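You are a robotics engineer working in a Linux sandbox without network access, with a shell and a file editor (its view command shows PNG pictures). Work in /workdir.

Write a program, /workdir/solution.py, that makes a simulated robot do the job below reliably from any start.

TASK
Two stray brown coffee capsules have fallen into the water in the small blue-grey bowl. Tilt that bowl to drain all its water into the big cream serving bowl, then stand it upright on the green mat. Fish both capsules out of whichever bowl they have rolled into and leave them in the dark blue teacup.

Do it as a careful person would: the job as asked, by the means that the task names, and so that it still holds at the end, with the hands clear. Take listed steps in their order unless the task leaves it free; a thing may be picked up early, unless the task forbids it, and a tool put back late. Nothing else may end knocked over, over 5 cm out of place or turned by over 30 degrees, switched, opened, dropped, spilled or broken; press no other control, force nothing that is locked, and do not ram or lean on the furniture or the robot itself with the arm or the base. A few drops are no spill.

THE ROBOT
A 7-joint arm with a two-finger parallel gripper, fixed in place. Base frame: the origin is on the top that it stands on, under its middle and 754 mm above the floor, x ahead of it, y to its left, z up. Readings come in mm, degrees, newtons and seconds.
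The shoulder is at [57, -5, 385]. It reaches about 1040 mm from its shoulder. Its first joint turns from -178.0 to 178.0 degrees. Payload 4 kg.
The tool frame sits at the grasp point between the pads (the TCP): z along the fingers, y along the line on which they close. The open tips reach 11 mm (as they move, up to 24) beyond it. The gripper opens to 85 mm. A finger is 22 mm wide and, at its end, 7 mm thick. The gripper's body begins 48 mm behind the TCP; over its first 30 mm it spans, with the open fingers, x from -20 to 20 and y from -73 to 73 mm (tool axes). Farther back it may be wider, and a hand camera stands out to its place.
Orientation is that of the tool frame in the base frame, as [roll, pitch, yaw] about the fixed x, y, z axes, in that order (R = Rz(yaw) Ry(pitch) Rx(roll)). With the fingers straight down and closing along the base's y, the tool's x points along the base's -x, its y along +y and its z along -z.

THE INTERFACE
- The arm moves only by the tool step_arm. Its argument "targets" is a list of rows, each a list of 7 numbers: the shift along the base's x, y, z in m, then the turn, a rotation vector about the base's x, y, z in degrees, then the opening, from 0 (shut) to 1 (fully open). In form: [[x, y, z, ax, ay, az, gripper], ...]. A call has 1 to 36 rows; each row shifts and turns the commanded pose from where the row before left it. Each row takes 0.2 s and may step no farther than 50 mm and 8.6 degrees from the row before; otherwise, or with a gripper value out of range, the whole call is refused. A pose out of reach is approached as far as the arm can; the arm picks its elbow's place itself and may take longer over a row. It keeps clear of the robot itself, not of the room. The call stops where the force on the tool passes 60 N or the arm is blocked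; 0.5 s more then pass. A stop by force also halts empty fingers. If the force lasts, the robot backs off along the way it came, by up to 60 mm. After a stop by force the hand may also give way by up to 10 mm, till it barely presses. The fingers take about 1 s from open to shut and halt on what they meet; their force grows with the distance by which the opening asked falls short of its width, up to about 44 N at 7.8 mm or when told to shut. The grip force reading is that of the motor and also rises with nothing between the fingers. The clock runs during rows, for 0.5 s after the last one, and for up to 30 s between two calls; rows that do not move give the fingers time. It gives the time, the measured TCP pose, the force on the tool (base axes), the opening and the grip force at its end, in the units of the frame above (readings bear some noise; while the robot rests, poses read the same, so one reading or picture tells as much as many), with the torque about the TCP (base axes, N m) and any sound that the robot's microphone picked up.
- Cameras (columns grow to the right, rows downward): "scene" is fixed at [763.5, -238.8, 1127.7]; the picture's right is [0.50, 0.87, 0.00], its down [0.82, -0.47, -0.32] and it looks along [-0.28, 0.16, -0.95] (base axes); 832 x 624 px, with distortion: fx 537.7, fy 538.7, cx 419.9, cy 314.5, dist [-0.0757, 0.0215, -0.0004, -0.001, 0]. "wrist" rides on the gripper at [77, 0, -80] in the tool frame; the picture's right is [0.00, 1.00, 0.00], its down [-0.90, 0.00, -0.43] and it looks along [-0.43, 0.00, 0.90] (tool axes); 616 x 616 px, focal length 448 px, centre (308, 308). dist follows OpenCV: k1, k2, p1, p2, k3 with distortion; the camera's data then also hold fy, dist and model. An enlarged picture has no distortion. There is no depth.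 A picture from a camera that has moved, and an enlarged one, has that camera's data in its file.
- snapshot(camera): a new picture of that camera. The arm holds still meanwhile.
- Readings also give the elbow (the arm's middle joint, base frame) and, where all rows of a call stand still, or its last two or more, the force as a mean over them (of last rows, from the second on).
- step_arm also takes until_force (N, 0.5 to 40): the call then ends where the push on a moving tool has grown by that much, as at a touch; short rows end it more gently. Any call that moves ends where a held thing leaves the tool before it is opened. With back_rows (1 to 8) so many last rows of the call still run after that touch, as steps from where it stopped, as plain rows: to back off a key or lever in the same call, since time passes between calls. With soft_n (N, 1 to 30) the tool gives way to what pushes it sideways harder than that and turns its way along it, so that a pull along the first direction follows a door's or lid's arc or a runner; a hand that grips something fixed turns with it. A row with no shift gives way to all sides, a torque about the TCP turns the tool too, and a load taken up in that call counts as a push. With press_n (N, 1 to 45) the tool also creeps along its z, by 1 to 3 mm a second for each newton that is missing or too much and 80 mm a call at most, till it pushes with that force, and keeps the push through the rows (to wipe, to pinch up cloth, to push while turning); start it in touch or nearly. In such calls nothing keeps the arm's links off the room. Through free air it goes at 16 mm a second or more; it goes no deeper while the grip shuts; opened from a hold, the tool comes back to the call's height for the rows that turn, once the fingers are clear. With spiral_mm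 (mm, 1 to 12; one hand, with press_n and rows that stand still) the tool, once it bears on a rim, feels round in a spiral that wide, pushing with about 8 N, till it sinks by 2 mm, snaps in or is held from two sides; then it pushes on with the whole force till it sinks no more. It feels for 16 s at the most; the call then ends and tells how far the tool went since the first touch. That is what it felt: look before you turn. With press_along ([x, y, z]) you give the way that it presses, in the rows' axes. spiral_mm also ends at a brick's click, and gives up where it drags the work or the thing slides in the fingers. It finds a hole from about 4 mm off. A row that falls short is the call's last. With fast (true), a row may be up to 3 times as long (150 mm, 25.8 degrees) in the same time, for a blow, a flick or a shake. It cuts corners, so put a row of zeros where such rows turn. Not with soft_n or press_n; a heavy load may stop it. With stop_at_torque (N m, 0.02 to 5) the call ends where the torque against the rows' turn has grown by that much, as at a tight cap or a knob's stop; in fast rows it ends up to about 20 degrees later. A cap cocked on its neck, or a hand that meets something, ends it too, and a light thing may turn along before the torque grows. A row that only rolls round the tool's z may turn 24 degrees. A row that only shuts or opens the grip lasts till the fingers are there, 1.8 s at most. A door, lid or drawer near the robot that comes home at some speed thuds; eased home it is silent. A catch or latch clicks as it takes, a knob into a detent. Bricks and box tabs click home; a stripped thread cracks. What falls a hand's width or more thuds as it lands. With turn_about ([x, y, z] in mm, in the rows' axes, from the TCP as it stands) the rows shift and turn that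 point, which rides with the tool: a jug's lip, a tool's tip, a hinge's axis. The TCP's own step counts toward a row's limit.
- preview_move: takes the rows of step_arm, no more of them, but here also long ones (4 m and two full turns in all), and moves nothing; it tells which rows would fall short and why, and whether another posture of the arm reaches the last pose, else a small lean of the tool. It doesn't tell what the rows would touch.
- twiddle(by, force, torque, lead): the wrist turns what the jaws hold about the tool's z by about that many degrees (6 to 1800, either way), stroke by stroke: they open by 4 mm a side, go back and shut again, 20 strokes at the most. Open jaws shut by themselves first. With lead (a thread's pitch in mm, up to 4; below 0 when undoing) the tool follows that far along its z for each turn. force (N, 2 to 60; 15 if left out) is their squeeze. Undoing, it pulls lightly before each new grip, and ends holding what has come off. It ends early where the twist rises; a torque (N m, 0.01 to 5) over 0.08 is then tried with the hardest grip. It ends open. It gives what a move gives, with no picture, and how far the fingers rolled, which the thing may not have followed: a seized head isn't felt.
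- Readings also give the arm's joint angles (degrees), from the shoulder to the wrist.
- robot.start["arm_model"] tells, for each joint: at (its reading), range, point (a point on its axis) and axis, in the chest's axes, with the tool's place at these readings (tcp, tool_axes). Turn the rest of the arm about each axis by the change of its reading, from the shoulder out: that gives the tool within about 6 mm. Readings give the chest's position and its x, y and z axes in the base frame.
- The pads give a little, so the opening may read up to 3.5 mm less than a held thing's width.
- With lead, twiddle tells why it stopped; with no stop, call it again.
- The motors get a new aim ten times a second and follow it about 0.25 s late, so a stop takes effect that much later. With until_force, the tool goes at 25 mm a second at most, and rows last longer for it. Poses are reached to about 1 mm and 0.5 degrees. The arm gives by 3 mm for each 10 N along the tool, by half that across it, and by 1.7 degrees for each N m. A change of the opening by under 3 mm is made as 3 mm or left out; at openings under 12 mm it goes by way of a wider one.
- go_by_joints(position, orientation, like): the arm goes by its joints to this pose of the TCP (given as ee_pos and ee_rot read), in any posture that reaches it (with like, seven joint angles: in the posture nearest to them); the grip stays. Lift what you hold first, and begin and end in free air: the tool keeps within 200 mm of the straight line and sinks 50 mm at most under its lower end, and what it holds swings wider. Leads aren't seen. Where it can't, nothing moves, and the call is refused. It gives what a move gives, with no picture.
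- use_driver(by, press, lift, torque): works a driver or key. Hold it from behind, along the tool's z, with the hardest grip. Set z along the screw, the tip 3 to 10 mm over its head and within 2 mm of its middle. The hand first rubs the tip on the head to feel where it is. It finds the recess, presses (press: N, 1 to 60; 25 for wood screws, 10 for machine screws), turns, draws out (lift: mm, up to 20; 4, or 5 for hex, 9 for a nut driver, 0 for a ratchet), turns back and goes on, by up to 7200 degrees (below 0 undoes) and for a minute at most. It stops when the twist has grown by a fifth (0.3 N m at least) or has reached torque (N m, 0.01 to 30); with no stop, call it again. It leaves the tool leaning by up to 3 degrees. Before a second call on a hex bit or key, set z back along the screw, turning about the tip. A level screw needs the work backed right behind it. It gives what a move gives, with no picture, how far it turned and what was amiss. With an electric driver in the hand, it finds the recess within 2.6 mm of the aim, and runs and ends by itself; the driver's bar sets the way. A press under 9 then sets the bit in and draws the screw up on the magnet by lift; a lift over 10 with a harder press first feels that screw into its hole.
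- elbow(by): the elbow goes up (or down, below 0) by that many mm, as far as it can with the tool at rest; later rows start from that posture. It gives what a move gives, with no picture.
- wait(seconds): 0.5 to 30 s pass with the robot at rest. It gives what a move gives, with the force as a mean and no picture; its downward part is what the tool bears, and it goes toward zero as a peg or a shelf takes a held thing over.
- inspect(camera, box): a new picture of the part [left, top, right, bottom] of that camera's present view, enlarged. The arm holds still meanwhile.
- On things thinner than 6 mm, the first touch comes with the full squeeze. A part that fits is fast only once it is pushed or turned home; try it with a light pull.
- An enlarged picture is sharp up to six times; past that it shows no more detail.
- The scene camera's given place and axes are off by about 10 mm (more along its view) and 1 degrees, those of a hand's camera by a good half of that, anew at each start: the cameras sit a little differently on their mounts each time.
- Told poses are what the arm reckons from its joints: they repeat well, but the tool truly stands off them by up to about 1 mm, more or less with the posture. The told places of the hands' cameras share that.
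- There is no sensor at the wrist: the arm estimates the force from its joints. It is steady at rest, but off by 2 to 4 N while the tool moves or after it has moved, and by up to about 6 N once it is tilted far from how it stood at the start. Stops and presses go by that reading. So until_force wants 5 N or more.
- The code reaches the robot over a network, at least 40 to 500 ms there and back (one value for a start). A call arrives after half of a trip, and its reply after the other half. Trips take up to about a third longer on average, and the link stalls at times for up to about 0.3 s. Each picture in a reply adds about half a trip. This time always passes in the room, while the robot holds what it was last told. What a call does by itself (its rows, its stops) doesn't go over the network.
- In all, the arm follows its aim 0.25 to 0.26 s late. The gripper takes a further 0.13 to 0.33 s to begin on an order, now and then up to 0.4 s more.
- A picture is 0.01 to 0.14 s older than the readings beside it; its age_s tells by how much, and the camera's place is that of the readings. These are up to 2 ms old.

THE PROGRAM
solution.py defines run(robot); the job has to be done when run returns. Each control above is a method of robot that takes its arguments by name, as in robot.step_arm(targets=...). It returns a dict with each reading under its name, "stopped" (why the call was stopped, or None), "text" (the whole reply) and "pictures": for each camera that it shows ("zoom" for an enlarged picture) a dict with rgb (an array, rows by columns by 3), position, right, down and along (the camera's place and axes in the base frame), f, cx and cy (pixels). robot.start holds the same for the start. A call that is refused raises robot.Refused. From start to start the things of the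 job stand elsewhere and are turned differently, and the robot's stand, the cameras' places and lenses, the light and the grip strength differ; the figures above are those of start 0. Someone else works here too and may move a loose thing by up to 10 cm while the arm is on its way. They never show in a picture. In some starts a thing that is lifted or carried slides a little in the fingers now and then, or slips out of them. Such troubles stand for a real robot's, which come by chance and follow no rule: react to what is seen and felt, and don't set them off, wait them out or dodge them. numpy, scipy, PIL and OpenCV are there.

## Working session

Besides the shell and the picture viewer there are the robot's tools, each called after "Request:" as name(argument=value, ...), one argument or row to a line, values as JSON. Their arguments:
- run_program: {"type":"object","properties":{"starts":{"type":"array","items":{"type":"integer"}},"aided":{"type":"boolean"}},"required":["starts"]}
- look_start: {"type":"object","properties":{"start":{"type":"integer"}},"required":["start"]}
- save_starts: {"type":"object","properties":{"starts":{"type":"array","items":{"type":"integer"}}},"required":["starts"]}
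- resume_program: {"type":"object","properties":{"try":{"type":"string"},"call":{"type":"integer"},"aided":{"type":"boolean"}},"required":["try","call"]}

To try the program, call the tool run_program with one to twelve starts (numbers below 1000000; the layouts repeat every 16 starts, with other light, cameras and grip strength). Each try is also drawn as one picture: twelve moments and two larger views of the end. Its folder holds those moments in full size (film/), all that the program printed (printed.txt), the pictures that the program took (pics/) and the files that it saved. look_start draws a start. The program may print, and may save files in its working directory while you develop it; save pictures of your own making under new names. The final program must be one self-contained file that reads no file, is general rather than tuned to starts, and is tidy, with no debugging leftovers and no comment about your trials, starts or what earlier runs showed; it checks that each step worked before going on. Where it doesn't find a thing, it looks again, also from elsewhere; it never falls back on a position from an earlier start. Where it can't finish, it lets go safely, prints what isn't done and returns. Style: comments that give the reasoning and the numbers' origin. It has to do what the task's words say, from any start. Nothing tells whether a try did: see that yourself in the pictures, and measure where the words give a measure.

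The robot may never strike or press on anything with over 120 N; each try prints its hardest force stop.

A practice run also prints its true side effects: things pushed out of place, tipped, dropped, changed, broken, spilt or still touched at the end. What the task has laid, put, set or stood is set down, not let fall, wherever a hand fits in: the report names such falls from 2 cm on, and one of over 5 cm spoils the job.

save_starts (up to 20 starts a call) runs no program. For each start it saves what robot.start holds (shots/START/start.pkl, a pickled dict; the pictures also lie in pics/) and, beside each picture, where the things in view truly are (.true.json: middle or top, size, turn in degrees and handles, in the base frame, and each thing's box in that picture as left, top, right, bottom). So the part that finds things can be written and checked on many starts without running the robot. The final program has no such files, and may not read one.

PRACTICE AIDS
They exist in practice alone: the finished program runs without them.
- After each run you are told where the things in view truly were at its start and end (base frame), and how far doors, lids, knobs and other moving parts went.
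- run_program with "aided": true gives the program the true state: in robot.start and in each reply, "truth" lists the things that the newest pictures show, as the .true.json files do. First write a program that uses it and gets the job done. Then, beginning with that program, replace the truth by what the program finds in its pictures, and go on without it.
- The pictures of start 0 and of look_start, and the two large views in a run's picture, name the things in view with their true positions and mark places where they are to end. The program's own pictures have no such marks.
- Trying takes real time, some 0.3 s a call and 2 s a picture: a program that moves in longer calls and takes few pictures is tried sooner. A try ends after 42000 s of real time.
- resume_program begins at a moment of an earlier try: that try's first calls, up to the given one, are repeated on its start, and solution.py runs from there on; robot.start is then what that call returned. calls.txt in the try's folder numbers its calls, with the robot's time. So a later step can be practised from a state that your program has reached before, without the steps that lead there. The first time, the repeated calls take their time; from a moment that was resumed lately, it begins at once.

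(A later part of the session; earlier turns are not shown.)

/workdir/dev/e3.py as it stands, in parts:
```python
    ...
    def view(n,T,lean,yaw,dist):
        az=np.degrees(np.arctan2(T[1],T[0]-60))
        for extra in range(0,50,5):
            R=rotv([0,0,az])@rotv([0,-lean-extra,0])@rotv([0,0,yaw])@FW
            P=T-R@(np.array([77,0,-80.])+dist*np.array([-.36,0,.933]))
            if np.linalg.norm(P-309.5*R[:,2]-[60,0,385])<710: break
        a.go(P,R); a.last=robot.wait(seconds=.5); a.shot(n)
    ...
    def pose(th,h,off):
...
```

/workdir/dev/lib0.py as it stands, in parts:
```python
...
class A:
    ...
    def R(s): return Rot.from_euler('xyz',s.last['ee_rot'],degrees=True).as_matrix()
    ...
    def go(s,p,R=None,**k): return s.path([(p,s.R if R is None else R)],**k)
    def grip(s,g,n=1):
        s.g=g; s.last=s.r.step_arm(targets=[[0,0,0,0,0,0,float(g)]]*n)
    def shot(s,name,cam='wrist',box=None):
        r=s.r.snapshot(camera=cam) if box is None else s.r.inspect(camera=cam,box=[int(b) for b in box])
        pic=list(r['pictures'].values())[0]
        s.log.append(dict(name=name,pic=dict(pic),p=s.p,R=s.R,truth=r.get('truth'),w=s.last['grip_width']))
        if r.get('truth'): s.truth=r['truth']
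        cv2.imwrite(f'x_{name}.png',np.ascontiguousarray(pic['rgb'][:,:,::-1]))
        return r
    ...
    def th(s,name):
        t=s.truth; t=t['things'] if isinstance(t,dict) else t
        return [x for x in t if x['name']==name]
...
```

Request:
run_program(
  starts=[0,2,3,4,8,9],
  aided=true,
)

```text
start 0: the program ran to its end; ended at 113 s after 68 calls; force stops 0; side effects: none; picture: runs/005_start0/film.png
truly, at the start (base frame, mm): washing-up bowl middle [447.0, -84.0, 26.0], turned -6.0 degrees; serving bowl middle [853.0, -130.0, 46.0], turned -2.0 degrees; table mat top [339.0, 179.0, 2.0], turned -6.0 degrees; coffee capsule middle [467.0, -86.0, 28.0], turned -28.0 degrees; teacup middle [820.0, 91.0, 27.0], turned 107.0 degrees; coffee capsule middle [427.0, -82.0, 28.0], turned -25.0 degrees
truly, at the end (base frame, mm): washing-up bowl middle [338.0, 175.0, 32.0], turned -91.0 degrees; serving bowl middle [853.0, -130.0, 46.0], turned -2.0 degrees; table mat top [339.0, 179.0, 2.0], turned -6.0 degrees; coffee capsule middle [318.0, 212.0, 21.0], turned -122.0 degrees; teacup middle [820.0, 91.0, 27.0], turned 107.0 degrees; coffee capsule middle [381.0, 163.0, 23.0], turned -44.0 degrees; teaspoon middle [684.0, 113.0, 3.0], turned 88.0 degrees; teaspoon middle [639.0, 118.0, 3.0], turned 84.0 degrees; blueberry middle [561.0, 101.0, 6.0], turned -6.0 degrees; blueberry middle [523.0, 84.0, 6.0], turned 154.0 degrees; blueberry middle [537.0, 103.0, 6.0], turned -126.0 degrees; berry dish middle [537.0, 103.0, 6.0], turned -6.0 degrees; blueberry middle [527.0, 125.0, 6.0], turned 74.0 degrees; sugar bowl lid middle [821.0, 224.0, 72.0], turned -6.0 degrees; sugar bowl middle [821.0, 224.0, 28.0], turned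 -6.0 degrees; napkin middle [1005.0, 110.0, -3.0], its own corners [[899.0, 14.0, -4.0], [905.0, 14.0, -3.0], [903.0, 21.0, -2.0], [901.0, 25.0, 0.0]], 26% lying open
truly, parts that move: clip jar clasp turns from 0 (shut) to 140 (open) degrees: 0 at the start, 0 to 0 on the way, 0 at the end; clip jar lid turns from 0 (shut) to 215 (open) degrees: -0 at the start, -0 to -0 on the way, -0 at the end
q84 [-57.5, 111.8, -92.3, 68.4, 22.6, 30.5, 93.0] [261.0, -338.1, 234.1]

start 2: the program ran to its end; ended at 117 s after 68 calls; force stops 0; side effects: none; picture: runs/005_start2/film.png
truly, at the start (base frame, mm): washing-up bowl middle [462.0, -27.0, 22.0], turned -3.0 degrees; serving bowl middle [912.0, -68.0, 42.0], turned -107.0 degrees; table mat top [342.0, 230.0, -2.0], turned -3.0 degrees; coffee capsule middle [481.0, -29.0, 23.0], turned -26.0 degrees; teacup middle [784.0, 174.0, 23.0], turned -71.0 degrees; coffee capsule middle [441.0, -26.0, 23.0], turned -23.0 degrees; clip jar clasp middle [397.0, 405.0, 55.0], turned to 0.0 degrees (shut 0.0, open 140.0); clip jar lid middle [400.0, 453.0, 57.0], turned to -0.0 degrees (shut 0.0, open 215.0); wine glass middle [262.0, 405.0, 71.0], turned -3.0 degrees; water jug middle [571.0, 452.0, 97.0], turned -13.0 degrees; wine glass middle [278.0, 500.0, 71.0], turned -3.0 degrees; clip jar middle [400.0, 453.0, 21.0], turned 87.0 degrees; teacup middle [551.0, 298.0, 23.0], turned -33.0 degrees; table mat middle [342.0, 230.0, -5.0], turned -3.0 degrees
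truly, at the end (base frame, mm): washing-up bowl middle [342.0, 227.0, 28.0], turned -90.0 degrees; serving bowl middle [912.0, -68.0, 42.0], turned -108.0 degrees; table mat top [342.0, 230.0, -2.0], turned -3.0 degrees; coffee capsule middle [337.0, 268.0, 17.0], turned -101.0 degrees; teacup middle [784.0, 174.0, 23.0], turned -71.0 degrees; coffee capsule middle [934.0, -103.0, 24.0], turned -171.0 degrees; teaspoon middle [689.0, 179.0, -1.0], turned 91.0 degrees; teaspoon middle [644.0, 182.0, -1.0], turned 87.0 degrees; blueberry middle [567.0, 162.0, 2.0], turned -3.0 degrees; napkin middle [1011.0, 191.0, -7.0], its own corners [[909.0, 90.0, -8.0], [915.0, 90.0, -7.0], [913.0, 97.0, -6.0], [910.0, 101.0, -4.0]], 26% lying open; sugar bowl lid middle [822.0, 297.0, 68.0], turned -3.0 degrees; blueberry middle [530.0, 143.0, 2.0], turned 157.0 degrees; blueberry middle [543.0, 163.0, 2.0], turned -123.0 degrees; berry dish middle [543.0, 163.0, 2.0], turned -3.0 degrees; sugar bowl middle [822.0, 297.0, 24.0], turned -3.0 degrees; blueberry middle [532.0, 185.0, 2.0], turned 77.0 degrees
truly, parts that move: clip jar clasp turns from 0 (shut) to 140 (open) degrees: 0 at the start, 0 to 0 on the way, 0 at the end; clip jar lid turns from 0 (shut) to 215 (open) degrees: -0 at the start, -0 to -0 on the way, -0 at the end
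q84 [-44.8, 109.9, -92.9, 53.8, 14.9, 36.9, 99.4] [333.9, -288.9, 247.1]

start 3: the program ran to its end; ended at 112 s after 68 calls; force stops 0; side effects: none; picture: runs/005_start3/film.png
truly, at the start (base frame, mm): washing-up bowl middle [401.0, -7.0, 25.0], turned -3.0 degrees; serving bowl middle [718.0, -32.0, 44.0], turned 87.0 degrees; table mat top [278.0, 249.0, 0.0], turned -3.0 degrees; coffee capsule middle [421.0, -8.0, 31.0], turned -26.0 degrees; teacup middle [761.0, 181.0, 25.0], turned -174.0 degrees; coffee capsule middle [381.0, -6.0, 31.0], turned -9.0 degrees
truly, at the end (base frame, mm): washing-up bowl middle [277.0, 245.0, 31.0], turned -90.0 degrees; serving bowl middle [718.0, -32.0, 44.0], turned 87.0 degrees; table mat top [278.0, 249.0, 0.0], turned -3.0 degrees; coffee capsule middle [696.0, -55.0, 31.0], turned 116.0 degrees; teacup middle [761.0, 181.0, 25.0], turned -174.0 degrees; coffee capsule middle [736.0, -46.0, 31.0], turned 55.0 degrees; redcurrant middle [491.0, 164.0, 3.0], turned -163.0 degrees; blueberry middle [504.0, 184.0, 4.0], turned -3.0 degrees; blueberry middle [467.0, 165.0, 4.0], turned 157.0 degrees; blueberry middle [480.0, 185.0, 4.0], turned -123.0 degrees; berry dish middle [480.0, 185.0, 5.0], turned -3.0 degrees; teaspoon middle [626.0, 203.0, 1.0], turned 91.0 degrees; redcurrant middle [493.0, 205.0, 3.0], turned 37.0 degrees; teaspoon middle [581.0, 205.0, 1.0], turned 87.0 degrees; redcurrant middle [456.0, 186.0, 3.0], turned 117.0 degrees; blueberry middle [469.0, 206.0, 4.0], turned 77.0 degrees
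truly, parts that move: clip jar clasp turns from 0 (shut) to 140 (open) degrees: 0 at the start, 0 to 0 on the way, 0 at the end; clip jar lid turns from 0 (shut) to 215 (open) degrees: -0 at the start, -0 to -0 on the way, -0 at the end; lighter trigger slides from 0 (shut) to 9 (open) mm: -0 at the start, -0 to -0 on the way, -0 at the end
q84 [-70.3, 120.2, -90.2, 98.1, 54.2, 24.6, 67.2] [171.9, -350.0, 178.8]

start 4: the program ran to its end; ended at 131 s after 68 calls; force stops 0; side effects: none; picture: runs/005_start4/film.png
truly, at the start (base frame, mm): washing-up bowl middle [480.0, 39.0, 30.0], turned 7.0 degrees; serving bowl middle [876.0, 72.0, 49.0], turned 8.0 degrees; table mat top [317.0, 272.0, 5.0], turned 7.0 degrees; coffee capsule middle [500.0, 41.0, 30.0], turned -16.0 degrees; teacup middle [760.0, 252.0, 30.0], turned 6.0 degrees; coffee capsule middle [460.0, 36.0, 30.0], turned -12.0 degrees
truly, at the end (base frame, mm): washing-up bowl middle [315.0, 276.0, 36.0], turned -89.0 degrees; serving bowl middle [876.0, 72.0, 49.0], turned 8.0 degrees; table mat top [317.0, 272.0, 5.0], turned 7.0 degrees; coffee capsule middle [931.0, 65.0, 32.0], turned 112.0 degrees; teacup middle [760.0, 252.0, 30.0], turned 6.0 degrees; coffee capsule middle [838.0, 93.0, 31.0], turned 80.0 degrees; teaspoon middle [669.0, 282.0, 6.0], turned 101.0 degrees; redcurrant middle [542.0, 221.0, 8.0], turned -153.0 degrees; teaspoon middle [624.0, 277.0, 6.0], turned 97.0 degrees; blueberry middle [551.0, 243.0, 9.0], turned 7.0 degrees; blueberry middle [518.0, 219.0, 9.0], turned 167.0 degrees; blueberry middle [527.0, 241.0, 9.0], turned -113.0 degrees; berry dish middle [527.0, 241.0, 10.0], turned 7.0 degrees; redcurrant middle [537.0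, 263.0, 8.0], turned 47.0 degrees; redcurrant middle [503.0, 238.0, 8.0], turned 127.0 degrees; blueberry middle [513.0, 260.0, 9.0], turned 87.0 degrees
truly, parts that move: clip jar clasp turns from 0 (shut) to 140 (open) degrees: 0 at the start, 0 to 0 on the way, 0 at the end; clip jar lid turns from 0 (shut) to 215 (open) degrees: -0 at the start, -0 to -0 on the way, -0 at the end
q84 [-41.0, 111.5, -93.9, 65.1, 22.9, 31.7, 92.8] [348.9, -268.1, 235.9]

start 8: the program ran to its end; ended at 111 s after 68 calls; force stops 0; side effects: spilled 220 ml or g; berry dish was pushed out of place; something was spilt; picture: runs/005_start8/film.png
truly, at the start (base frame, mm): washing-up bowl middle [437.0, 33.0, 25.0], turned 4.0 degrees; serving bowl middle [690.0, 39.0, 45.0], turned -171.0 degrees; table mat top [284.0, 272.0, 1.0], turned 4.0 degrees; coffee capsule middle [456.0, 34.0, 32.0], turned 24.0 degrees; teacup middle [756.0, 263.0, 26.0], turned 162.0 degrees; coffee capsule middle [417.0, 31.0, 32.0], turned 0.0 degrees
truly, at the end (base frame, mm): washing-up bowl middle [444.0, 116.0, 25.0], turned -1.0 degrees; serving bowl middle [690.0, 39.0, 45.0], turned -171.0 degrees; table mat top [284.0, 273.0, 1.0], turned 4.0 degrees; coffee capsule middle [434.0, 148.0, 19.0], turned -27.0 degrees; teacup middle [756.0, 263.0, 26.0], turned 162.0 degrees; blueberry middle [497.0, 256.0, 5.0], turned -58.0 degrees; teaspoon middle [590.0, 265.0, 2.0], turned 94.0 degrees; redcurrant middle [541.0, 291.0, 4.0], turned -51.0 degrees; berry dish middle [514.0, 284.0, 5.0], turned -5.0 degrees; teaspoon middle [635.0, 268.0, 2.0], turned 98.0 degrees; blueberry middle [536.0, 307.0, 5.0], turned 155.0 degrees; blueberry middle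 [525.0, 312.0, 5.0], turned -14.0 degrees; redcurrant middle [533.0, 319.0, 4.0], turned -116.0 degrees; blueberry middle [504.0, 322.0, 6.0], turned 4.0 degrees; teacup middle [483.0, 367.0, 26.0], turned -26.0 degrees; milk jug middle [619.0, 417.0, 45.0], turned -16.0 degrees
truly, parts that move: clip jar clasp turns from 0 (shut) to 140 (open) degrees: 0 at the start, 0 to 0 on the way, 0 at the end; clip jar lid turns from 0 (shut) to 215 (open) degrees: -0 at the start, -0 to -0 on the way, -0 at the end
STOP t 56.1 [436.5, 112.0, 178.5] [166.8, -0.2, -0.2] F [0.7, 0.0, 0.2] T [0.02, 0.16, 0.16] w 0.0 19.8 q [19.3, 34.3, -9.3, 110.1, 24.5, 44.8, -46.3] stopped in row 10: the held thing left the tool; the commanded pose is now the measured one 
q84 [-67.9, 119.6, -86.8, 103.5, 56.1, 21.6, 65.4] [188.1, -345.9, 183.1]

start 9: the program ran to its end; ended at 132 s after 68 calls; force stops 0; side effects: none; picture: runs/005_start9/film.png
truly, at the start (base frame, mm): washing-up bowl middle [477.0, 15.0, 26.0], turned 0.0 degrees; serving bowl middle [747.0, 25.0, 46.0], turned 0.0 degrees; table mat top [342.0, 264.0, 2.0], turned 0.0 degrees; coffee capsule middle [497.0, 14.0, 33.0], turned -22.0 degrees; teacup middle [838.0, 238.0, 27.0], turned -153.0 degrees; coffee capsule middle [457.0, 14.0, 33.0], turned 8.0 degrees; clip jar clasp middle [387.0, 442.0, 59.0], turned to 0.0 degrees (shut 0.0, open 140.0); water jug middle [557.0, 500.0, 101.0], turned -10.0 degrees; clip jar lid middle [387.0, 491.0, 61.0], turned to -0.0 degrees (shut 0.0, open 215.0); wine glass middle [252.0, 434.0, 75.0], turned 0.0 degrees; teacup middle [547.0, 345.0, 27.0], turned -30.0 degrees; blueberry middle [535.0, 230.0, 6.0], turned 80.0 degrees; table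 mat middle [342.0, 264.0, -1.0], turned 0.0 degrees; wine glass middle [262.0, 529.0, 75.0], turned 0.0 degrees; clip jar middle [387.0, 490.0, 25.0], turned 90.0 degrees; redcurrant middle [523.0, 210.0, 5.0], turned 120.0 degrees
truly, at the end (base frame, mm): washing-up bowl middle [341.0, 265.0, 32.0], turned -91.0 degrees; serving bowl middle [747.0, 25.0, 46.0], turned 0.0 degrees; table mat top [342.0, 264.0, 2.0], turned 0.0 degrees; coffee capsule middle [363.0, 260.0, 23.0], turned 93.0 degrees; teacup middle [838.0, 238.0, 27.0], turned -153.0 degrees; coffee capsule middle [315.0, 293.0, 21.0], turned 25.0 degrees; redcurrant middle [559.0, 189.0, 5.0], turned -160.0 degrees; blueberry middle [535.0, 189.0, 6.0], turned 160.0 degrees; blueberry middle [571.0, 210.0, 6.0], turned 0.0 degrees; blueberry middle [547.0, 210.0, 6.0], turned -120.0 degrees; berry dish middle [547.0, 210.0, 6.0], turned 0.0 degrees; redcurrant middle [523.0, 210.0, 5.0], turned 120.0 degrees; redcurrant middle [559.0, 230.0, 5.0], turned 40.0 degrees; blueberry middle [535.0, 230.0, 6.0], turned 80.0 degrees; teaspoon middle [647.0, 235.0, 3.0], turned 90.0 degrees; teaspoon middle [692.0, 235.0, 3.0], turned 94.0 degrees
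truly, parts that move: clip jar clasp turns from 0 (shut) to 140 (open) degrees: 0 at the start, 0 to 0 on the way, 0 at the end; clip jar lid turns from 0 (shut) to 215 (open) degrees: -0 at the start, -0 to -0 on the way, -0 at the end
q84 [-61.6, 117.9, -90.5, 93.0, 46.2, 24.1, 73.6] [228.0, -335.1, 194.1]
```

```bash
cd /workdir; sed -n 28,40p runs/005_start8/calls.txt | cut -c1-300; ls runs/005_start8/film; python3 -c "
import pickle,cv2,numpy as np
o=[]
for s in (0,2,3,4,8,9):
    L=pickle.load(open(f'runs/005_start{s}/log.pkl','rb'))
    for l in L:
        if l['name'] in('at','held1','over','mat'):
            print(s,l['name'],l['p'],l['w'],[(t['centre'],t['yaw'],t['tilt']) for t in l['truth'] if t['name']=='washing-up bowl'])
            if s in (8,9) and l['name']!='mat': o.append(l['pic']['rgb'][:,:,::-1])
cv2.imwrite('dev/a.png',cv2.resize(np.vstack([np.hstack(o[:3]),np.hstack(o[3:])]),None,fx=.75,fy=.75,interpolation=cv2.INTER_AREA))
"
```

```text
28 45.7 s snapshot
29 47.4 s step_arm
30 47.5 s snapshot
31 48.3 s step_arm
32 48.3 s snapshot
33 49.9 s step_arm
34 50.0 s snapshot
35 51.5 s step_arm
36 53.4 s step_arm
37 53.4 s snapshot
38 56.1 s step_arm
39 61.4 s step_arm
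40 61.5 s snapshot
00_0s.png
01_8s.png
02_20s.png
03_33s.png
04_46s.png
05_52s.png
06_61s.png
07_69s.png
08_77s.png
09_86s.png
10_98s.png
11_111s.png
0 at [446.9  -4.4  49.3] 34.0 [([447.0, -84.0, 26.0], -6.0, 0)]
0 held1 [448.4  -4.6  62.9] 4.8 [([456.0, -83.0, 36.0], 0.0, 2)]
0 over [822.6 -33.  178. ] 4.8 [([892.0, -73.0, 153.0], 55.0, 2)]
0 mat [418.3 179.6 184. ] 4.1 [([338.0, 174.0, 152.0], -90.0, 2)]
2 at [461.2  52.   44.1] 33.9 [([462.0, -27.0, 22.0], -3.0, 0)]
2 held1 [463.4  54.   59.6] 3.8 [([468.0, -25.0, 35.0], 1.0, 1)]
2 over [837.6   1.2 166.8] 3.8 [([917.0, -3.0, 144.0], 84.0, 1)]
2 mat [421.5 230.6 180. ] 3.8 [([343.0, 227.0, 157.0], -89.0, 1)]
3 at [400.1  71.2  45.6] 33.6 [([401.0, -7.0, 25.0], -3.0, 0)]
3 held1 [401.5  72.5  61.3] 4.0 [([406.0, -6.0, 38.0], 0.0, 1)]
3 over [678.2  63.3 176.6] 4.0 [([749.0, 30.0, 153.0], 62.0, 1)]
3 mat [358.3 247.9 184. ] 4.0 [([279.0, 242.0, 161.0], -90.0, 1)]
4 at [480.2 117.7  50.6] 34.0 [([480.0, 39.0, 30.0], 7.0, 0)]
4 held1 [479.8 117.5  66.7] 5.2 [([474.0, 39.0, 42.0], 2.0, 2)]
4 over [813.1 152.1 182.5] 5.2 [([889.0, 128.0, 158.0], 77.0, 2)]
4 mat [397.9 273.2 186.3] 4.0 [([317.0, 277.0, 151.0], -89.0, 3)]
8 at [436.4 112.8  46.8] 34.5 [([437.0, 33.0, 25.0], 4.0, 0)]
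8 held1 [435.9 112.6  62.8] 3.9 [([430.0, 34.0, 39.0], 0.0, 1)]
8 over [638.7 127.9 176. ] 0.0 [([444.0, 116.0, 25.0], -1.0, 0)]
8 mat [361.5 271.9 183.9] 0.0 [([444.0, 116.0, 25.0], -1.0, 0)]
9 at [477.2  94.   48.2] 34.0 [([477.0, 15.0, 26.0], 0.0, 0)]
9 held1 [477.3  94.7  62.8] 4.0 [([476.0, 15.0, 38.0], 0.0, 2)]
9 over [700.  114.6 176.2] 4.0 [([774.0, 82.0, 146.0], 67.0, 1)]
9 mat [420.4 262.7 185.4] 4.0 [([340.0, 262.0, 154.0], -90.0, 1)]
```

View /workdir/dev/a.png

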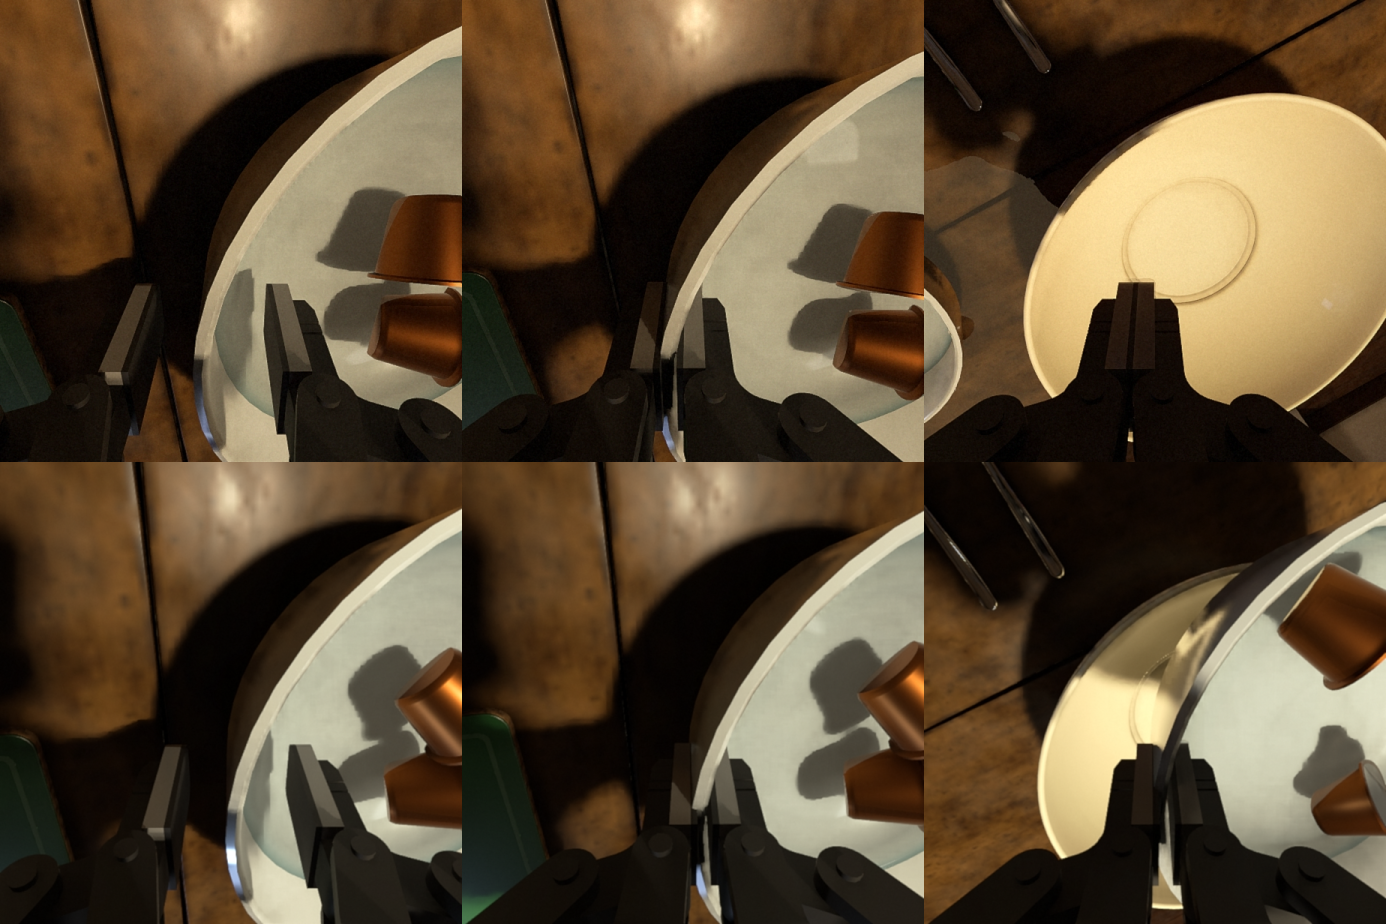

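```bash
cd /workdir; cat > dev/e4.py <<'EOF'
def run(robot):
    a=A(robot); a.g=0
    for k in range(12):
        a.last=robot.step_arm(targets=[[0,0,.01,0,0,0,0]]); a.truth=a.last['truth']; l=a.last
        print(l['time_s'],l['ee_pos'],l['contact_force'][2],l['grip_width'],l['finger_force'],[(t['centre'],t['yaw'],t['tilt']) for t in a.th('washing-up bowl')],l['stopped'])
        if l['stopped']: print(l['text'][-300:], list(l)); break
EOF
cat dev/lib0.py dev/e4.py > solution.py
```

```text
(no output)
```

Request:
resume_program(
  try="runs/005_start8",
  call=37,
  aided=true,
)

```text
start 8: the program ran to its end; ended at 62 s after 10 calls; force stops 0; side effects: spilled 185 ml or g; something was spilt; picture: runs/006_start8/film.png
truly, at the start (base frame, mm): washing-up bowl middle [437.0, 33.0, 25.0], turned 4.0 degrees; serving bowl middle [690.0, 39.0, 45.0], turned -171.0 degrees; table mat top [284.0, 272.0, 1.0], turned 4.0 degrees; coffee capsule middle [456.0, 34.0, 32.0], turned 24.0 degrees; teacup middle [756.0, 263.0, 26.0], turned 162.0 degrees; coffee capsule middle [417.0, 31.0, 32.0], turned 0.0 degrees
truly, at the end (base frame, mm): washing-up bowl middle [437.0, 113.0, 25.0], turned 13.0 degrees; serving bowl middle [690.0, 39.0, 45.0], turned -171.0 degrees; coffee capsule middle [469.0, 147.0, 34.0], turned 58.0 degrees; teacup middle [756.0, 263.0, 26.0], turned 162.0 degrees; coffee capsule middle [368.0, -78.0, 14.0], turned -92.0 degrees; blueberry middle [482.0, 211.0, 5.0], turned 164.0 degrees; redcurrant middle [506.0, 212.0, 4.0], turned -156.0 degrees; blueberry middle [492.0, 230.0, 5.0], turned -116.0 degrees; berry dish middle [493.0, 232.0, 5.0], turned 4.0 degrees; blueberry middle [516.0,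 234.0, 5.0], turned 4.0 degrees; blueberry middle [470.0, 260.0, 9.0], turned 138.0 degrees; redcurrant middle [504.0, 257.0, 4.0], turned 40.0 degrees; table mat middle [284.0, 272.0, -2.0], turned 4.0 degrees; teaspoon middle [590.0, 265.0, 2.0], turned 94.0 degrees; teacup middle [483.0, 367.0, 26.0], turned -26.0 degrees; teaspoon middle [635.0, 268.0, 2.0], turned 98.0 degrees
54.2 [435.4, 112.5, 72.8] -7.8 3.9 23.8 [([430.0, 33.0, 50.0], 0.0, 1)] None
55.1 [435.5, 112.7, 83.1] -7.5 3.9 23.3 [([430.0, 33.0, 59.0], 0.0, 1)] None
55.9 [436.3, 113.1, 92.9] -7.8 3.9 24.0 [([431.0, 34.0, 70.0], 0.0, 1)] None
56.8 [435.9, 113.1, 102.7] -7.4 3.9 23.9 [([431.0, 34.0, 79.0], 0.0, 1)] None
58.5 [436.2, 111.7, 112.6] -8.0 3.9 23.8 [([431.0, 32.0, 89.0], 0.0, 1)] None
59.2 [436.0, 111.6, 122.9] -6.9 3.9 23.8 [([431.0, 32.0, 99.0], 0.0, 1)] None
60.0 [436.1, 111.9, 132.5] -7.8 3.9 23.8 [([431.0, 33.0, 109.0], 0.0, 1)] None
60.7 [435.9, 111.9, 142.5] -7.1 3.9 23.7 [([431.0, 33.0, 119.0], 0.0, 1)] None
61.5 [436.3, 112.5, 153.0] -2.1 21.3 5.4 [([435.0, 59.0, 78.0], 1.0, 40)] None
62.1 [435.7, 111.4, 158.0] 0.5 0.0 19.7 [([437.0, 113.0, 25.0], 13.0, 0)] stopped in row 1: the held thing left the tool; the commanded pose is now the measured one
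0.9, 25.8, 41.9, -47.8]
elbow: [298.0, 81.0, 722.0]
joints allow a turn about the tool's z of: [210.0, -260.0]
chest position: [0.1, -0.1, 384.8]
chest axes: [[1.0, 0.0, 0.0], [0.0, 1.0, 0.0], [0.0, 0.0, 1.0]]
stopped in row 1: the held thing left the tool; the commanded pose is now the measured one ['stopped', 'text', 'time_s', 'ee_pos', 'ee_rot', 'contact_force', 'wrist_torque', 'grip_width', 'finger_force', 'joint angles', 'elbow', "joints allow a turn about the tool's z of", 'chest position', 'chest axes', 'stopped in row 1', 'truth', 'pictures']
```

```bash
cd /workdir; cat > dev/e4.py <<'EOF'
def run(robot):
    a=A(robot); a.g=.4
    def pr():
        a.truth=a.last['truth']; l=a.last
        print(l['time_s'],l['ee_pos'],l['ee_rot'],l['contact_force'][2],l['grip_width'],l['finger_force'],[(t['centre'],t['yaw'],t['tilt']) for t in a.th('washing-up bowl')],l['stopped'])
    a.go(a.p+a.R[:,2]*9,mm=5); pr(); a.grip(0); pr(); a.shot('deep')
    a.go(a.p+[0,0,15],mm=3); pr(); a.shot('deep1')
    for k in range(4):
        a.go(a.p+[0,0,28],mm=10); pr()
        if a.last['stopped']: break
EOF
cat dev/lib0.py dev/e4.py > solution.py
```

```text
(no output)
```

Request:
resume_program(
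  try="runs/005_start8",
  call=34,
  aided=true,
)

```text
start 8: the program ran to its end; ended at 60 s after 9 calls; force stops 0; side effects: spilled 181 ml or g; something was spilt; picture: runs/007_start8/film.png
truly, at the start (base frame, mm): washing-up bowl middle [437.0, 33.0, 25.0], turned 4.0 degrees; serving bowl middle [690.0, 39.0, 45.0], turned -171.0 degrees; table mat top [284.0, 272.0, 1.0], turned 4.0 degrees; coffee capsule middle [456.0, 34.0, 32.0], turned 24.0 degrees; teacup middle [756.0, 263.0, 26.0], turned 162.0 degrees; coffee capsule middle [417.0, 31.0, 32.0], turned 0.0 degrees
truly, at the end (base frame, mm): washing-up bowl middle [434.0, 92.0, 25.0], turned -5.0 degrees; serving bowl middle [690.0, 39.0, 45.0], turned -171.0 degrees; coffee capsule middle [417.0, 108.0, 21.0], turned -89.0 degrees; teacup middle [756.0, 263.0, 26.0], turned 162.0 degrees; coffee capsule middle [436.0, 142.0, 40.0], turned -17.0 degrees; blueberry middle [482.0, 211.0, 5.0], turned 164.0 degrees; redcurrant middle [469.0, 231.0, 4.0], turned 124.0 degrees; blueberry middle [493.0, 232.0, 5.0], turned -116.0 degrees; berry dish middle [493.0, 232.0, 5.0], turned 4.0 degrees; blueberry middle [516.0, 234.0, 5.0], turned 4.0 degrees; redcurrant middle [503.0, 254.0, 4.0], turned 44.0 degrees; table mat middle [284.0, 272.0, -2.0], turned 4.0 degrees; teaspoon middle [590.0, 265.0, 2.0], turned 94.0 degrees; teacup middle [483.0, 367.0, 26.0], turned -26.0 degrees; teaspoon middle [635.0, 268.0, 2.0], turned 98.0 degrees; milk jug middle [619.0, 417.0, 45.0], turned -16.0 degrees
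51.0 [436.4, 110.1, 38.0] [166.4, 0.0, 0.3] 1.3 34.5 0.1 [([437.0, 33.0, 25.0], 4.0, 0)] None
52.5 [438.0, 109.7, 38.1] [166.4, 0.0, 0.6] 0.3 3.9 24.1 [([434.0, 32.0, 25.0], 1.0, 0)] None
54.9 [436.8, 109.8, 53.3] [166.9, 0.1, 0.2] -7.3 3.9 24.1 [([432.0, 32.0, 38.0], 0.0, 1)] None
56.2 [436.7, 109.8, 81.5] [166.9, 0.1, 0.2] -8.0 3.9 24.6 [([432.0, 32.0, 67.0], 0.0, 1)] None
57.3 [436.6, 109.4, 109.1] [166.9, 0.1, 0.2] -7.4 3.9 23.8 [([432.0, 32.0, 94.0], 0.0, 1)] None
58.6 [436.5, 109.6, 137.3] [166.9, 0.1, 0.2] -7.5 3.9 23.5 [([432.0, 32.0, 122.0], 0.0, 1)] None
STOP t 59.8 [436.6, 109.3, 165.3] [166.7, -0.2, 0.1] F [-0.3, -0.8, 0.8] T [0.3, -0.05, 0.24] w 0.0 19.0 q [19.5, 35.8, -8.6, 110.9, 25.6, 42.5, -47.0] stopped in row 3: the held thing left the tool; the commanded pose is now the measured one 
59.8 [436.6, 109.3, 165.3] [166.7, -0.2, 0.1] 0.8 0.0 19.0 [([434.0, 90.0, 25.0], -4.0, 0)] stopped in row 3: the held thing left the tool; the commanded pose is now the measured one
```

```bash
cd /workdir; mkdir -p src; cat > src/10_base.py <<'EOF'
"""Drain the small bowl into the serving bowl, stand it on the mat, and put both
coffee capsules into the blue teacup.

The scene camera finds the things roughly. The hand camera measures them, after it
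has been calibrated on the rims themselves. The small bowl is pinched by its wall
and tilted about its lip. Each capsule is fitted with a model in two pictures, taken
with a hand pose that clears the bowl, and lowered into the cup. Lengths are in mm,
angles in degrees and forces in N, in the base frame unless said otherwise.
"""
from dataclasses import dataclass, replace
from functools import cached_property
from itertools import product

import cv2
import numpy as np
from scipy import ndimage, optimize
from scipy.spatial.transform import Rotation

# ---------------------------------------------------------------- the robot
SHOULDER = np.array([60.0, 0.0, 385.0])
WRIST_TO_TCP = 309.5        # from the arm model
# Shoulder to wrist is 735 with the arm straight and 243 with the elbow folded.
# Near either end the arm tracks badly, so poses are planned within these bounds.
STRETCH_MIN, STRETCH_MAX = 285.0, 715.0
OPEN_WIDTH = 85.0
CAMERA_IN_TOOL = np.array([77.0, 0.0, -80.0])
# A line of sight (tool axes) a little above the picture's middle, clear of the fingers.
SIGHT_IN_TOOL = np.array([-0.36, 0.0, 0.933])
# Fingers down and the camera on the far side: the last joint is then at mid-range.
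HAND_DOWN = np.diag([1.0, -1.0, -1.0])
UP = np.array([0.0, 0.0, 1.0])


# ---------------------------------------------------------------- the things
@dataclass(frozen=True)
class Kind:
    """A round vessel, as measured in top and side views."""
    name: str
    radius: float       # of the rim's bright edge
    height: float       # of that edge over the foot
    inside: tuple       # (radius, height) along the inner surface, from middle to rim


SMALL = Kind("small bowl", 83.5, 60.0, ((0, 7), (50, 7), (70, 19), (79, 61)))
SERVING = Kind("serving bowl", 124.0, 99.0,
               ((0, 11), (52, 11), (82, 28), (99, 47), (111, 66), (119, 100)))
CUP = Kind("blue teacup", 41.0, 61.5, ((0, 10), (20, 10), (32, 22), (37, 40), (39, 62)))
MAT_SIZE, MAT_THICKNESS = np.array([290.0, 215.0]), 6.0
TABLE_GUESS = -5.0          # the robot's foot is a few mm over the top; measured later
WORK_AREA = (np.array([100.0, -400.0]), np.array([1150.0, 600.0]))   # what the arm reaches


@dataclass(frozen=True)
class Vessel:
    kind: Kind
    foot: np.ndarray    # the middle of its underside

    @property
    def rim(self):
        return self.foot + UP * self.kind.height


class Unfinished(Exception):
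    """A step could not be done; the text says why."""


# ---------------------------------------------------------------- geometry
def turn(axis, degrees):
    return Rotation.from_euler(axis, degrees, degrees=True).as_matrix()


def norm(v):
    return np.linalg.norm(v, axis=-1)


def heading(v):
    return np.degrees(np.arctan2(v[1], v[0]))


def flat(degrees):
    """Level unit vectors with the given headings."""
    a = np.radians(degrees)
    return np.stack([np.cos(a), np.sin(a), np.zeros_like(a)], axis=-1)


def angle_between(a, b):
    return np.degrees(np.arccos(np.clip(a @ b, -1, 1)))


def stretch(tcp, rot):
    """The distance from the shoulder to the wrist for a tool pose."""
    return norm(tcp - WRIST_TO_TCP * rot[:, 2] - SHOULDER)


def in_reach(tcp, rot):
    return STRETCH_MIN <= stretch(tcp, rot) <= STRETCH_MAX


def hand_at(place, lean, roll):
    """Tool axes over a place: fingers leaning away from the robot, rolled about their line."""
    return turn("z", heading(place - SHOULDER)) @ turn("y", -lean) @ turn("z", roll) @ HAND_DOWN


def level_grid(low, high, z, pitch):
    """Points of a level plane; rows run along y and columns along x."""
    x, y = np.meshgrid(np.arange(low[0], high[0], pitch), np.arange(low[1], high[1], pitch))
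    return np.stack([x, y, np.full_like(x, z)], axis=-1)


# ---------------------------------------------------------------- pictures
class View:
    """A picture with its camera. The columns of axes are right, down and along."""

    def __init__(self, picture):
        self.picture = picture
        self.rgb = cv2.GaussianBlur(np.asarray(picture["rgb"], np.float32), (0, 0), 0.7)
        self.position = np.array(picture["position"], float)
        self.axes = np.column_stack([picture[k] for k in ("right", "down", "along")])
        self.focal = np.array([picture["f"], picture.get("fy", picture["f"])])
        self.centre = np.array([picture["cx"], picture["cy"]]) - 0.5    # as array indices
        self.distortion = picture.get("dist")

    def project(self, points):
        local = (points - self.position) @ self.axes
        xy = np.clip(local[..., :2] / np.maximum(local[..., 2:], 1.0), -3, 3)
        if self.distortion is not None:
            k1, k2, p1, p2, k3 = self.distortion
            x, y = xy[..., 0], xy[..., 1]
            r2 = x * x + y * y
            gain = 1 + r2 * (k1 + r2 * (k2 + r2 * k3))
            xy = np.stack([x * gain + 2 * p1 * x * y + p2 * (r2 + 2 * x * x),
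                           y * gain + 2 * p2 * x * y + p1 * (r2 + 2 * y * y)], axis=-1)
        return xy * self.focal + self.centre

    def sample(self, layer, points):
        """A picture-sized layer's values at a 2-D array of points; NaN outside the picture."""
        pixels = self.project(points).astype(np.float32)
        return cv2.remap(layer.astype(np.float32), pixels, None, cv2.INTER_LINEAR,
                         borderMode=cv2.BORDER_CONSTANT, borderValue=(np.nan,) * 4)

    @cached_property
    def whiteness(self):
        """China is bright in all colours; wood, mat, napkin and blue glaze each lack one.
        The root evens out edges in light and in shade."""
        return np.sqrt(self.rgb.min(axis=2) + 4)

    @cached_property
    def blue(self):
        red, green, blue = np.moveaxis(self.rgb, 2, 0)
        return (blue > 1.25 * red + 6) & (blue > 1.08 * green)

    @cached_property
    def green(self):
        red, green, blue = np.moveaxis(self.rgb, 2, 0)
        return (green > 1.12 * red + 1) & (green > 1.25 * blue + 2)


EOF
cat > src/20_rims.py <<'EOF'
# ---------------------------------------------------------------- finding rims and the mat
RIM_SPOKES = flat(np.arange(0.0, 360.0, 3.0))


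@dataclass
class Sighting:
    """A rim as one picture shows it."""
    vessel: Vessel
    radius: float
    points: np.ndarray      # edge points that lie on the fitted circle

    @property
    def share(self):
        return len(self.points) / len(RIM_SPOKES)


def edge_points(view, centre, spokes, radius, slack):
    """On each spoke, the sharpest outward fall of whiteness within slack of the radius."""
    step = 0.25
    radii = np.arange(radius - slack - 1, radius + slack + 1 + step, step)
    profile = view.sample(view.whiteness, centre + spokes[:, None] * radii[:, None])
    pixel = norm(centre - view.position) / view.focal[0]
    fall = -ndimage.gaussian_filter1d(profile, 0.5 * pixel / step, order=1, mode="nearest")
    fall = np.where(np.isnan(profile).any(axis=1, keepdims=True), 0, fall) * pixel / step
    best = fall.argmax(axis=1)
    # Grain gives falls of up to 0.15 a pixel; a peak at the window's end is no peak.
    good = (fall.max(axis=1) > 0.2) & (best > 1) & (best < len(radii) - 2)
    return (centre + spokes * radii[best, None])[good]


def trace_rim(view, vessel, radius):
    """Fits a level circle to the rim edge near a guess that is good to about 3 mm."""
    circle = np.array([*vessel.rim[:2], radius])
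    pixel = norm(vessel.rim - view.position) / view.focal[0]
    # Hand-thrown rims are round to about 1 mm.
    tolerance = 1.0 + 0.4 * pixel
    for slack in (3 + pixel, 1 + pixel):
        points = edge_points(view, np.array([*circle[:2], vessel.rim[2]]), RIM_SPOKES,
                             circle[2], slack)
        if len(points) < 12:
            return Sighting(vessel, radius, points[:0])
        fit = optimize.least_squares(lambda c: norm(points[:, :2] - c[:2]) - c[2], circle,
                                     loss="cauchy", f_scale=tolerance / 2)
        circle = fit.x
    found = replace(vessel, foot=np.array([*circle[:2], vessel.foot[2]]))
    return Sighting(found, circle[2], points[np.abs(fit.fun) < tolerance])


def rim_candidates(view, kind, floor, low, high):
    """Circles of this kind's size, bright inside, with their middle between low and high."""
    pitch = 2.0
    border = pitch * np.ceil(kind.radius * 1.1 / pitch)
    grid = level_grid(low - border, high + border, floor + kind.height, pitch)
    plan = cv2.GaussianBlur(view.sample(view.whiteness, grid), (5, 5), 0.8)
    gy, gx = np.nan_to_num(np.gradient(plan))
    # Faint and strong edges vote nearly alike, so shadows do not matter.
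    strength = np.hypot(gx, gy) / (np.hypot(gx, gy) + 0.25)
    direction = np.arctan2(-gy, -gx)
    n = int(border / pitch)
    y, x = np.mgrid[-n:n + 1, -n:n + 1] * pitch
    # The camera's height error makes a rim look up to 3 % larger or smaller.
    radii = kind.radius * np.array([0.975, 1.0, 1.025])
    votes = []
    for radius in radii:
        ring = np.exp(-0.5 * ((np.hypot(x, y) - radius) / 1.2) ** 2)
        ring /= 2 * ring.sum()
        # Two harmonics of the angle between edge and ring: only well aligned edges count.
        votes.append(sum(cv2.filter2D(strength * wave(k * direction), -1,
                                      ring * wave(k * np.arctan2(y, x)))
                         for k in (1, 3) for wave in (np.cos, np.sin))[n:-n, n:-n])
    best, size = np.max(votes, axis=0), np.argmax(votes, axis=0)
    rows, columns = np.nonzero((best == ndimage.maximum_filter(best, 11)) & (best > 0.12))
    order = np.argsort(-best[rows, columns])[:10]
    return [trace_rim(view, Vessel(kind, np.array([*grid[r + n, c + n, :2], floor])),
                      radii[size[r, c]]) for r, c in zip(rows[order], columns[order])]


def blue_area(view, vessel):
    """Square mm of blue glaze seen round a rim, out to where a handle would end."""
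    radii = np.arange(vessel.kind.radius - 2, vessel.kind.radius + 30)
    blue = view.sample(view.blue, vessel.rim + RIM_SPOKES[:, None] * radii[:, None])
    return np.nansum(blue * radii) * 2 * np.pi / len(RIM_SPOKES)


def find_vessel(view, kind, floor, area=WORK_AREA, least_share=0.45):
    """The best sighting of this kind with at least that share of its rim seen, or None."""
    found = [s for s in rim_candidates(view, kind, floor, *area)
             if s.share >= least_share and abs(s.radius - kind.radius) < 1 + 0.05 * kind.radius]
    if kind is CUP:
        # The other cup, the jug and the sugar bowl are as wide, but have no blue on them.
        blue = [blue_area(view, s.vessel) for s in found]
        found = [s for s, b in zip(found, blue) if b > max(30, 0.6 * max(blue))]
    return max(found, key=lambda s: s.share, default=None)


def find_mat(view, table):
    """The middle of the mat's top, or None if its whole extent does not show."""
    pitch = 2.0
    grid = level_grid(WORK_AREA[0] - 100, WORK_AREA[1], table + MAT_THICKNESS, pitch)
    green = ndimage.binary_opening(view.sample(view.green, grid) > 0.5, iterations=2)
    # Closing bridges the pale line that runs round the mat.
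    labels, count = ndimage.label(ndimage.binary_closing(green, iterations=3))
    if count == 0:
        return None
    largest = 1 + np.argmax(np.bincount(labels.ravel())[1:])
    middle, size, _ = cv2.minAreaRect(grid[labels == largest][:, :2].astype(np.float32))
    if np.abs(np.sort(size)[::-1] - MAT_SIZE).max() > 20:
        return None
    return np.array([*middle, table + MAT_THICKNESS])


EOF
cat > dev/t1.py <<'EOF'
import glob,pickle,json,time,sys
exec(''.join(open(f).read() for f in sorted(glob.glob('src/[12]*.py'))))
np.set_printoptions(precision=1,suppress=True)
for s in sys.argv[1:]:
    d=pickle.load(open(f'shots/{s}/start.pkl','rb')); T=json.load(open(f'shots/{s}/pics/000_scene.true.json'))['things']
    v=View(d['pictures']['scene']); o=f'{s:>3}'; t0=time.process_time()
    for k,n in ((SMALL,'washing-up bowl'),(SERVING,'serving bowl'),(CUP,'teacup')):
        t=[x for x in T if x['name']==n][0]; f=find_vessel(v,k,-5)
        o+=' | none' if f is None else f" | {norm(f.vessel.foot[:2]-t['centre'][:2]):3.0f} r{f.radius:.1f} s{f.share:.2f}"+(f' b{blue_area(v,f.vessel):.0f}' if k is CUP else '')
    m=find_mat(v,-5); t=[x for x in T if 'top' in x][0]
    print(o,'| mat',None if m is None else round(norm(m[:2]-t['top'][:2])),f'{time.process_time()-t0:.1f}s')
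EOF
python3 dev/t1.py $(seq 0 19)
```

```text
  0 |   5 r85.9 s1.00 |   8 r126.3 s1.00 | none | mat 4 1.1s
  1 |  33 r84.2 s1.00 |  28 r124.0 s0.98 |  31 r43.9 s1.00 b87 | mat 36 1.1s
  2 |   4 r85.6 s1.00 |   2 r125.8 s1.00 | none | mat 6 1.2s
  3 |  13 r85.2 s0.84 |  14 r124.9 s1.00 |  22 r43.7 s1.00 b573 | mat 14 1.1s
  4 |   6 r84.9 s0.94 |   2 r124.5 s1.00 | none | mat 8 1.1s
  5 |  16 r85.1 s1.00 |  14 r124.7 s0.99 | none | mat 16 1.1s
  6 |  23 r84.7 s1.00 |  23 r122.9 s0.88 |  43 r43.0 s0.99 b269 | mat 31 1.1s
  7 |  17 r84.8 s1.00 |  18 r124.9 s1.00 |  31 r43.7 s0.99 b252 | mat 26 1.1s
  8 |  33 r83.9 s0.92 |  29 r123.3 s1.00 | none | mat 35 1.1s
  9 |  17 r86.1 s1.00 |  17 r125.9 s1.00 | none | mat 19 1.1s
 10 |  21 r85.8 s0.98 |  22 r126.5 s1.00 | none | mat 23 1.1s
 11 |  17 r85.2 s1.00 |  18 r124.7 s1.00 |   9 r44.0 s0.98 b244 | mat 17 1.1s
 12 |  33 r85.8 s1.00 |  32 r125.3 s1.00 | none | mat 36 1.1s
 13 |  14 r85.8 s1.00 |  12 r125.4 s0.98 | none | mat 15 1.1s
 14 |  29 r85.8 s0.83 |  29 r127.3 s0.78 | none | mat 29 1.1s
 15 |  15 r85.7 s0.99 |  13 r125.2 s1.00 | none | mat 21 1.1s
 16 |   6 r87.1 s1.00 |  10 r126.9 s0.95 | none | mat 6 1.1s
 17 |  15 r87.5 s1.00 |  13 r128.2 s1.00 |  35 r42.0 s0.59 b115 | mat 23 0.9s
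 18 |  24 r86.3 s1.00 |  25 r124.8 s1.00 | none | mat 25 1.0s
 19 |   9 r87.3 s1.00 |   5 r127.4 s1.00 | none | mat 13 1.0s
```

```bash
cd /workdir; sed -i 's/"small bowl", 83.5/"small bowl", 85.0/; s/"serving bowl", 124.0/"serving bowl", 125.0/; s/"blue teacup", 41.0/"blue teacup", 42.5/' src/10_base.py; cat > dev/t2.py <<'EOF'
import glob,pickle,json,time,sys
exec(''.join(open(f).read() for f in sorted(glob.glob('src/[12]*.py'))))
rows=[]
for s in (0,2,3,4,8,9):
    L={l['name']:l for l in pickle.load(open(f'runs/005_start{s}/log.pkl','rb'))}
    T=json.load(open(f'shots/{s}/pics/000_scene.true.json'))['things']
    t=[x for x in T if x['name']=='teacup'][0]; c=np.array(t['centre']); z0=t['foot_top_z'][0]
    o=[];txt=''
    for n in ('scene0','v3','v4','v5','v6','v7'):
        v=View(L[n]['pic']); g=level_grid(c[:2]-75,c[:2]+75,z0+61,0.75)
        im=np.nan_to_num(v.sample(v.rgb,g)).astype('u1')[:,:,::-1].copy()
        f=rim_candidates(v,CUP,z0,c[:2]-45,c[:2]+45)
        if f:
            f=f[0]; txt+=f' | r{f.radius:.1f} s{f.share:.2f} b{blue_area(v,f.vessel):.0f}'
            for p in f.points[::2]: cv2.circle(im,tuple(int(round(x)) for x in (p[:2]-c[:2]+75)/.75),0,(0,0,255))
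        o.append(im)
    print(s,txt); rows.append(np.hstack(o))
cv2.imwrite('dev/a.png',np.vstack(rows))
EOF
python3 dev/t2.py
```

```text
0  | r44.5 s1.00 b111 | r44.1 s0.99 b161 | r43.7 s1.00 b419 | r43.9 s1.00 b161 | r44.2 s0.99 b337 | r43.3 s0.99 b237
2  | r44.5 s1.00 b78 | r43.0 s1.00 b357 | r40.2 s0.28 b1 | r42.6 s1.00 b195 | r43.0 s1.00 b576 | r41.8 s0.98 b370
3  | r43.7 s1.00 b583 | r43.2 s0.98 b563 | r43.1 s1.00 b1276 | r42.9 s1.00 b319 | r42.9 s1.00 b1019 | r41.9 s0.98 b372
4  | r43.9 s1.00 b27 | r43.7 s1.00 b136 | r43.1 s0.65 b215 | r43.0 s1.00 b94 | r43.6 s1.00 b433 | r42.6 s0.99 b138
8  | r43.5 s1.00 b32 | r45.1 s1.00 b487 | r45.7 s1.00 b1563 | r44.7 s1.00 b287 | r45.5 s1.00 b892 | r46.0 s0.94 b353
9  | r44.3 s1.00 b371 | r44.8 s1.00 b586 | r45.0 s1.00 b1333 | r44.6 s1.00 b424 | r45.4 s1.00 b1107 | r44.8 s0.94 b422
```

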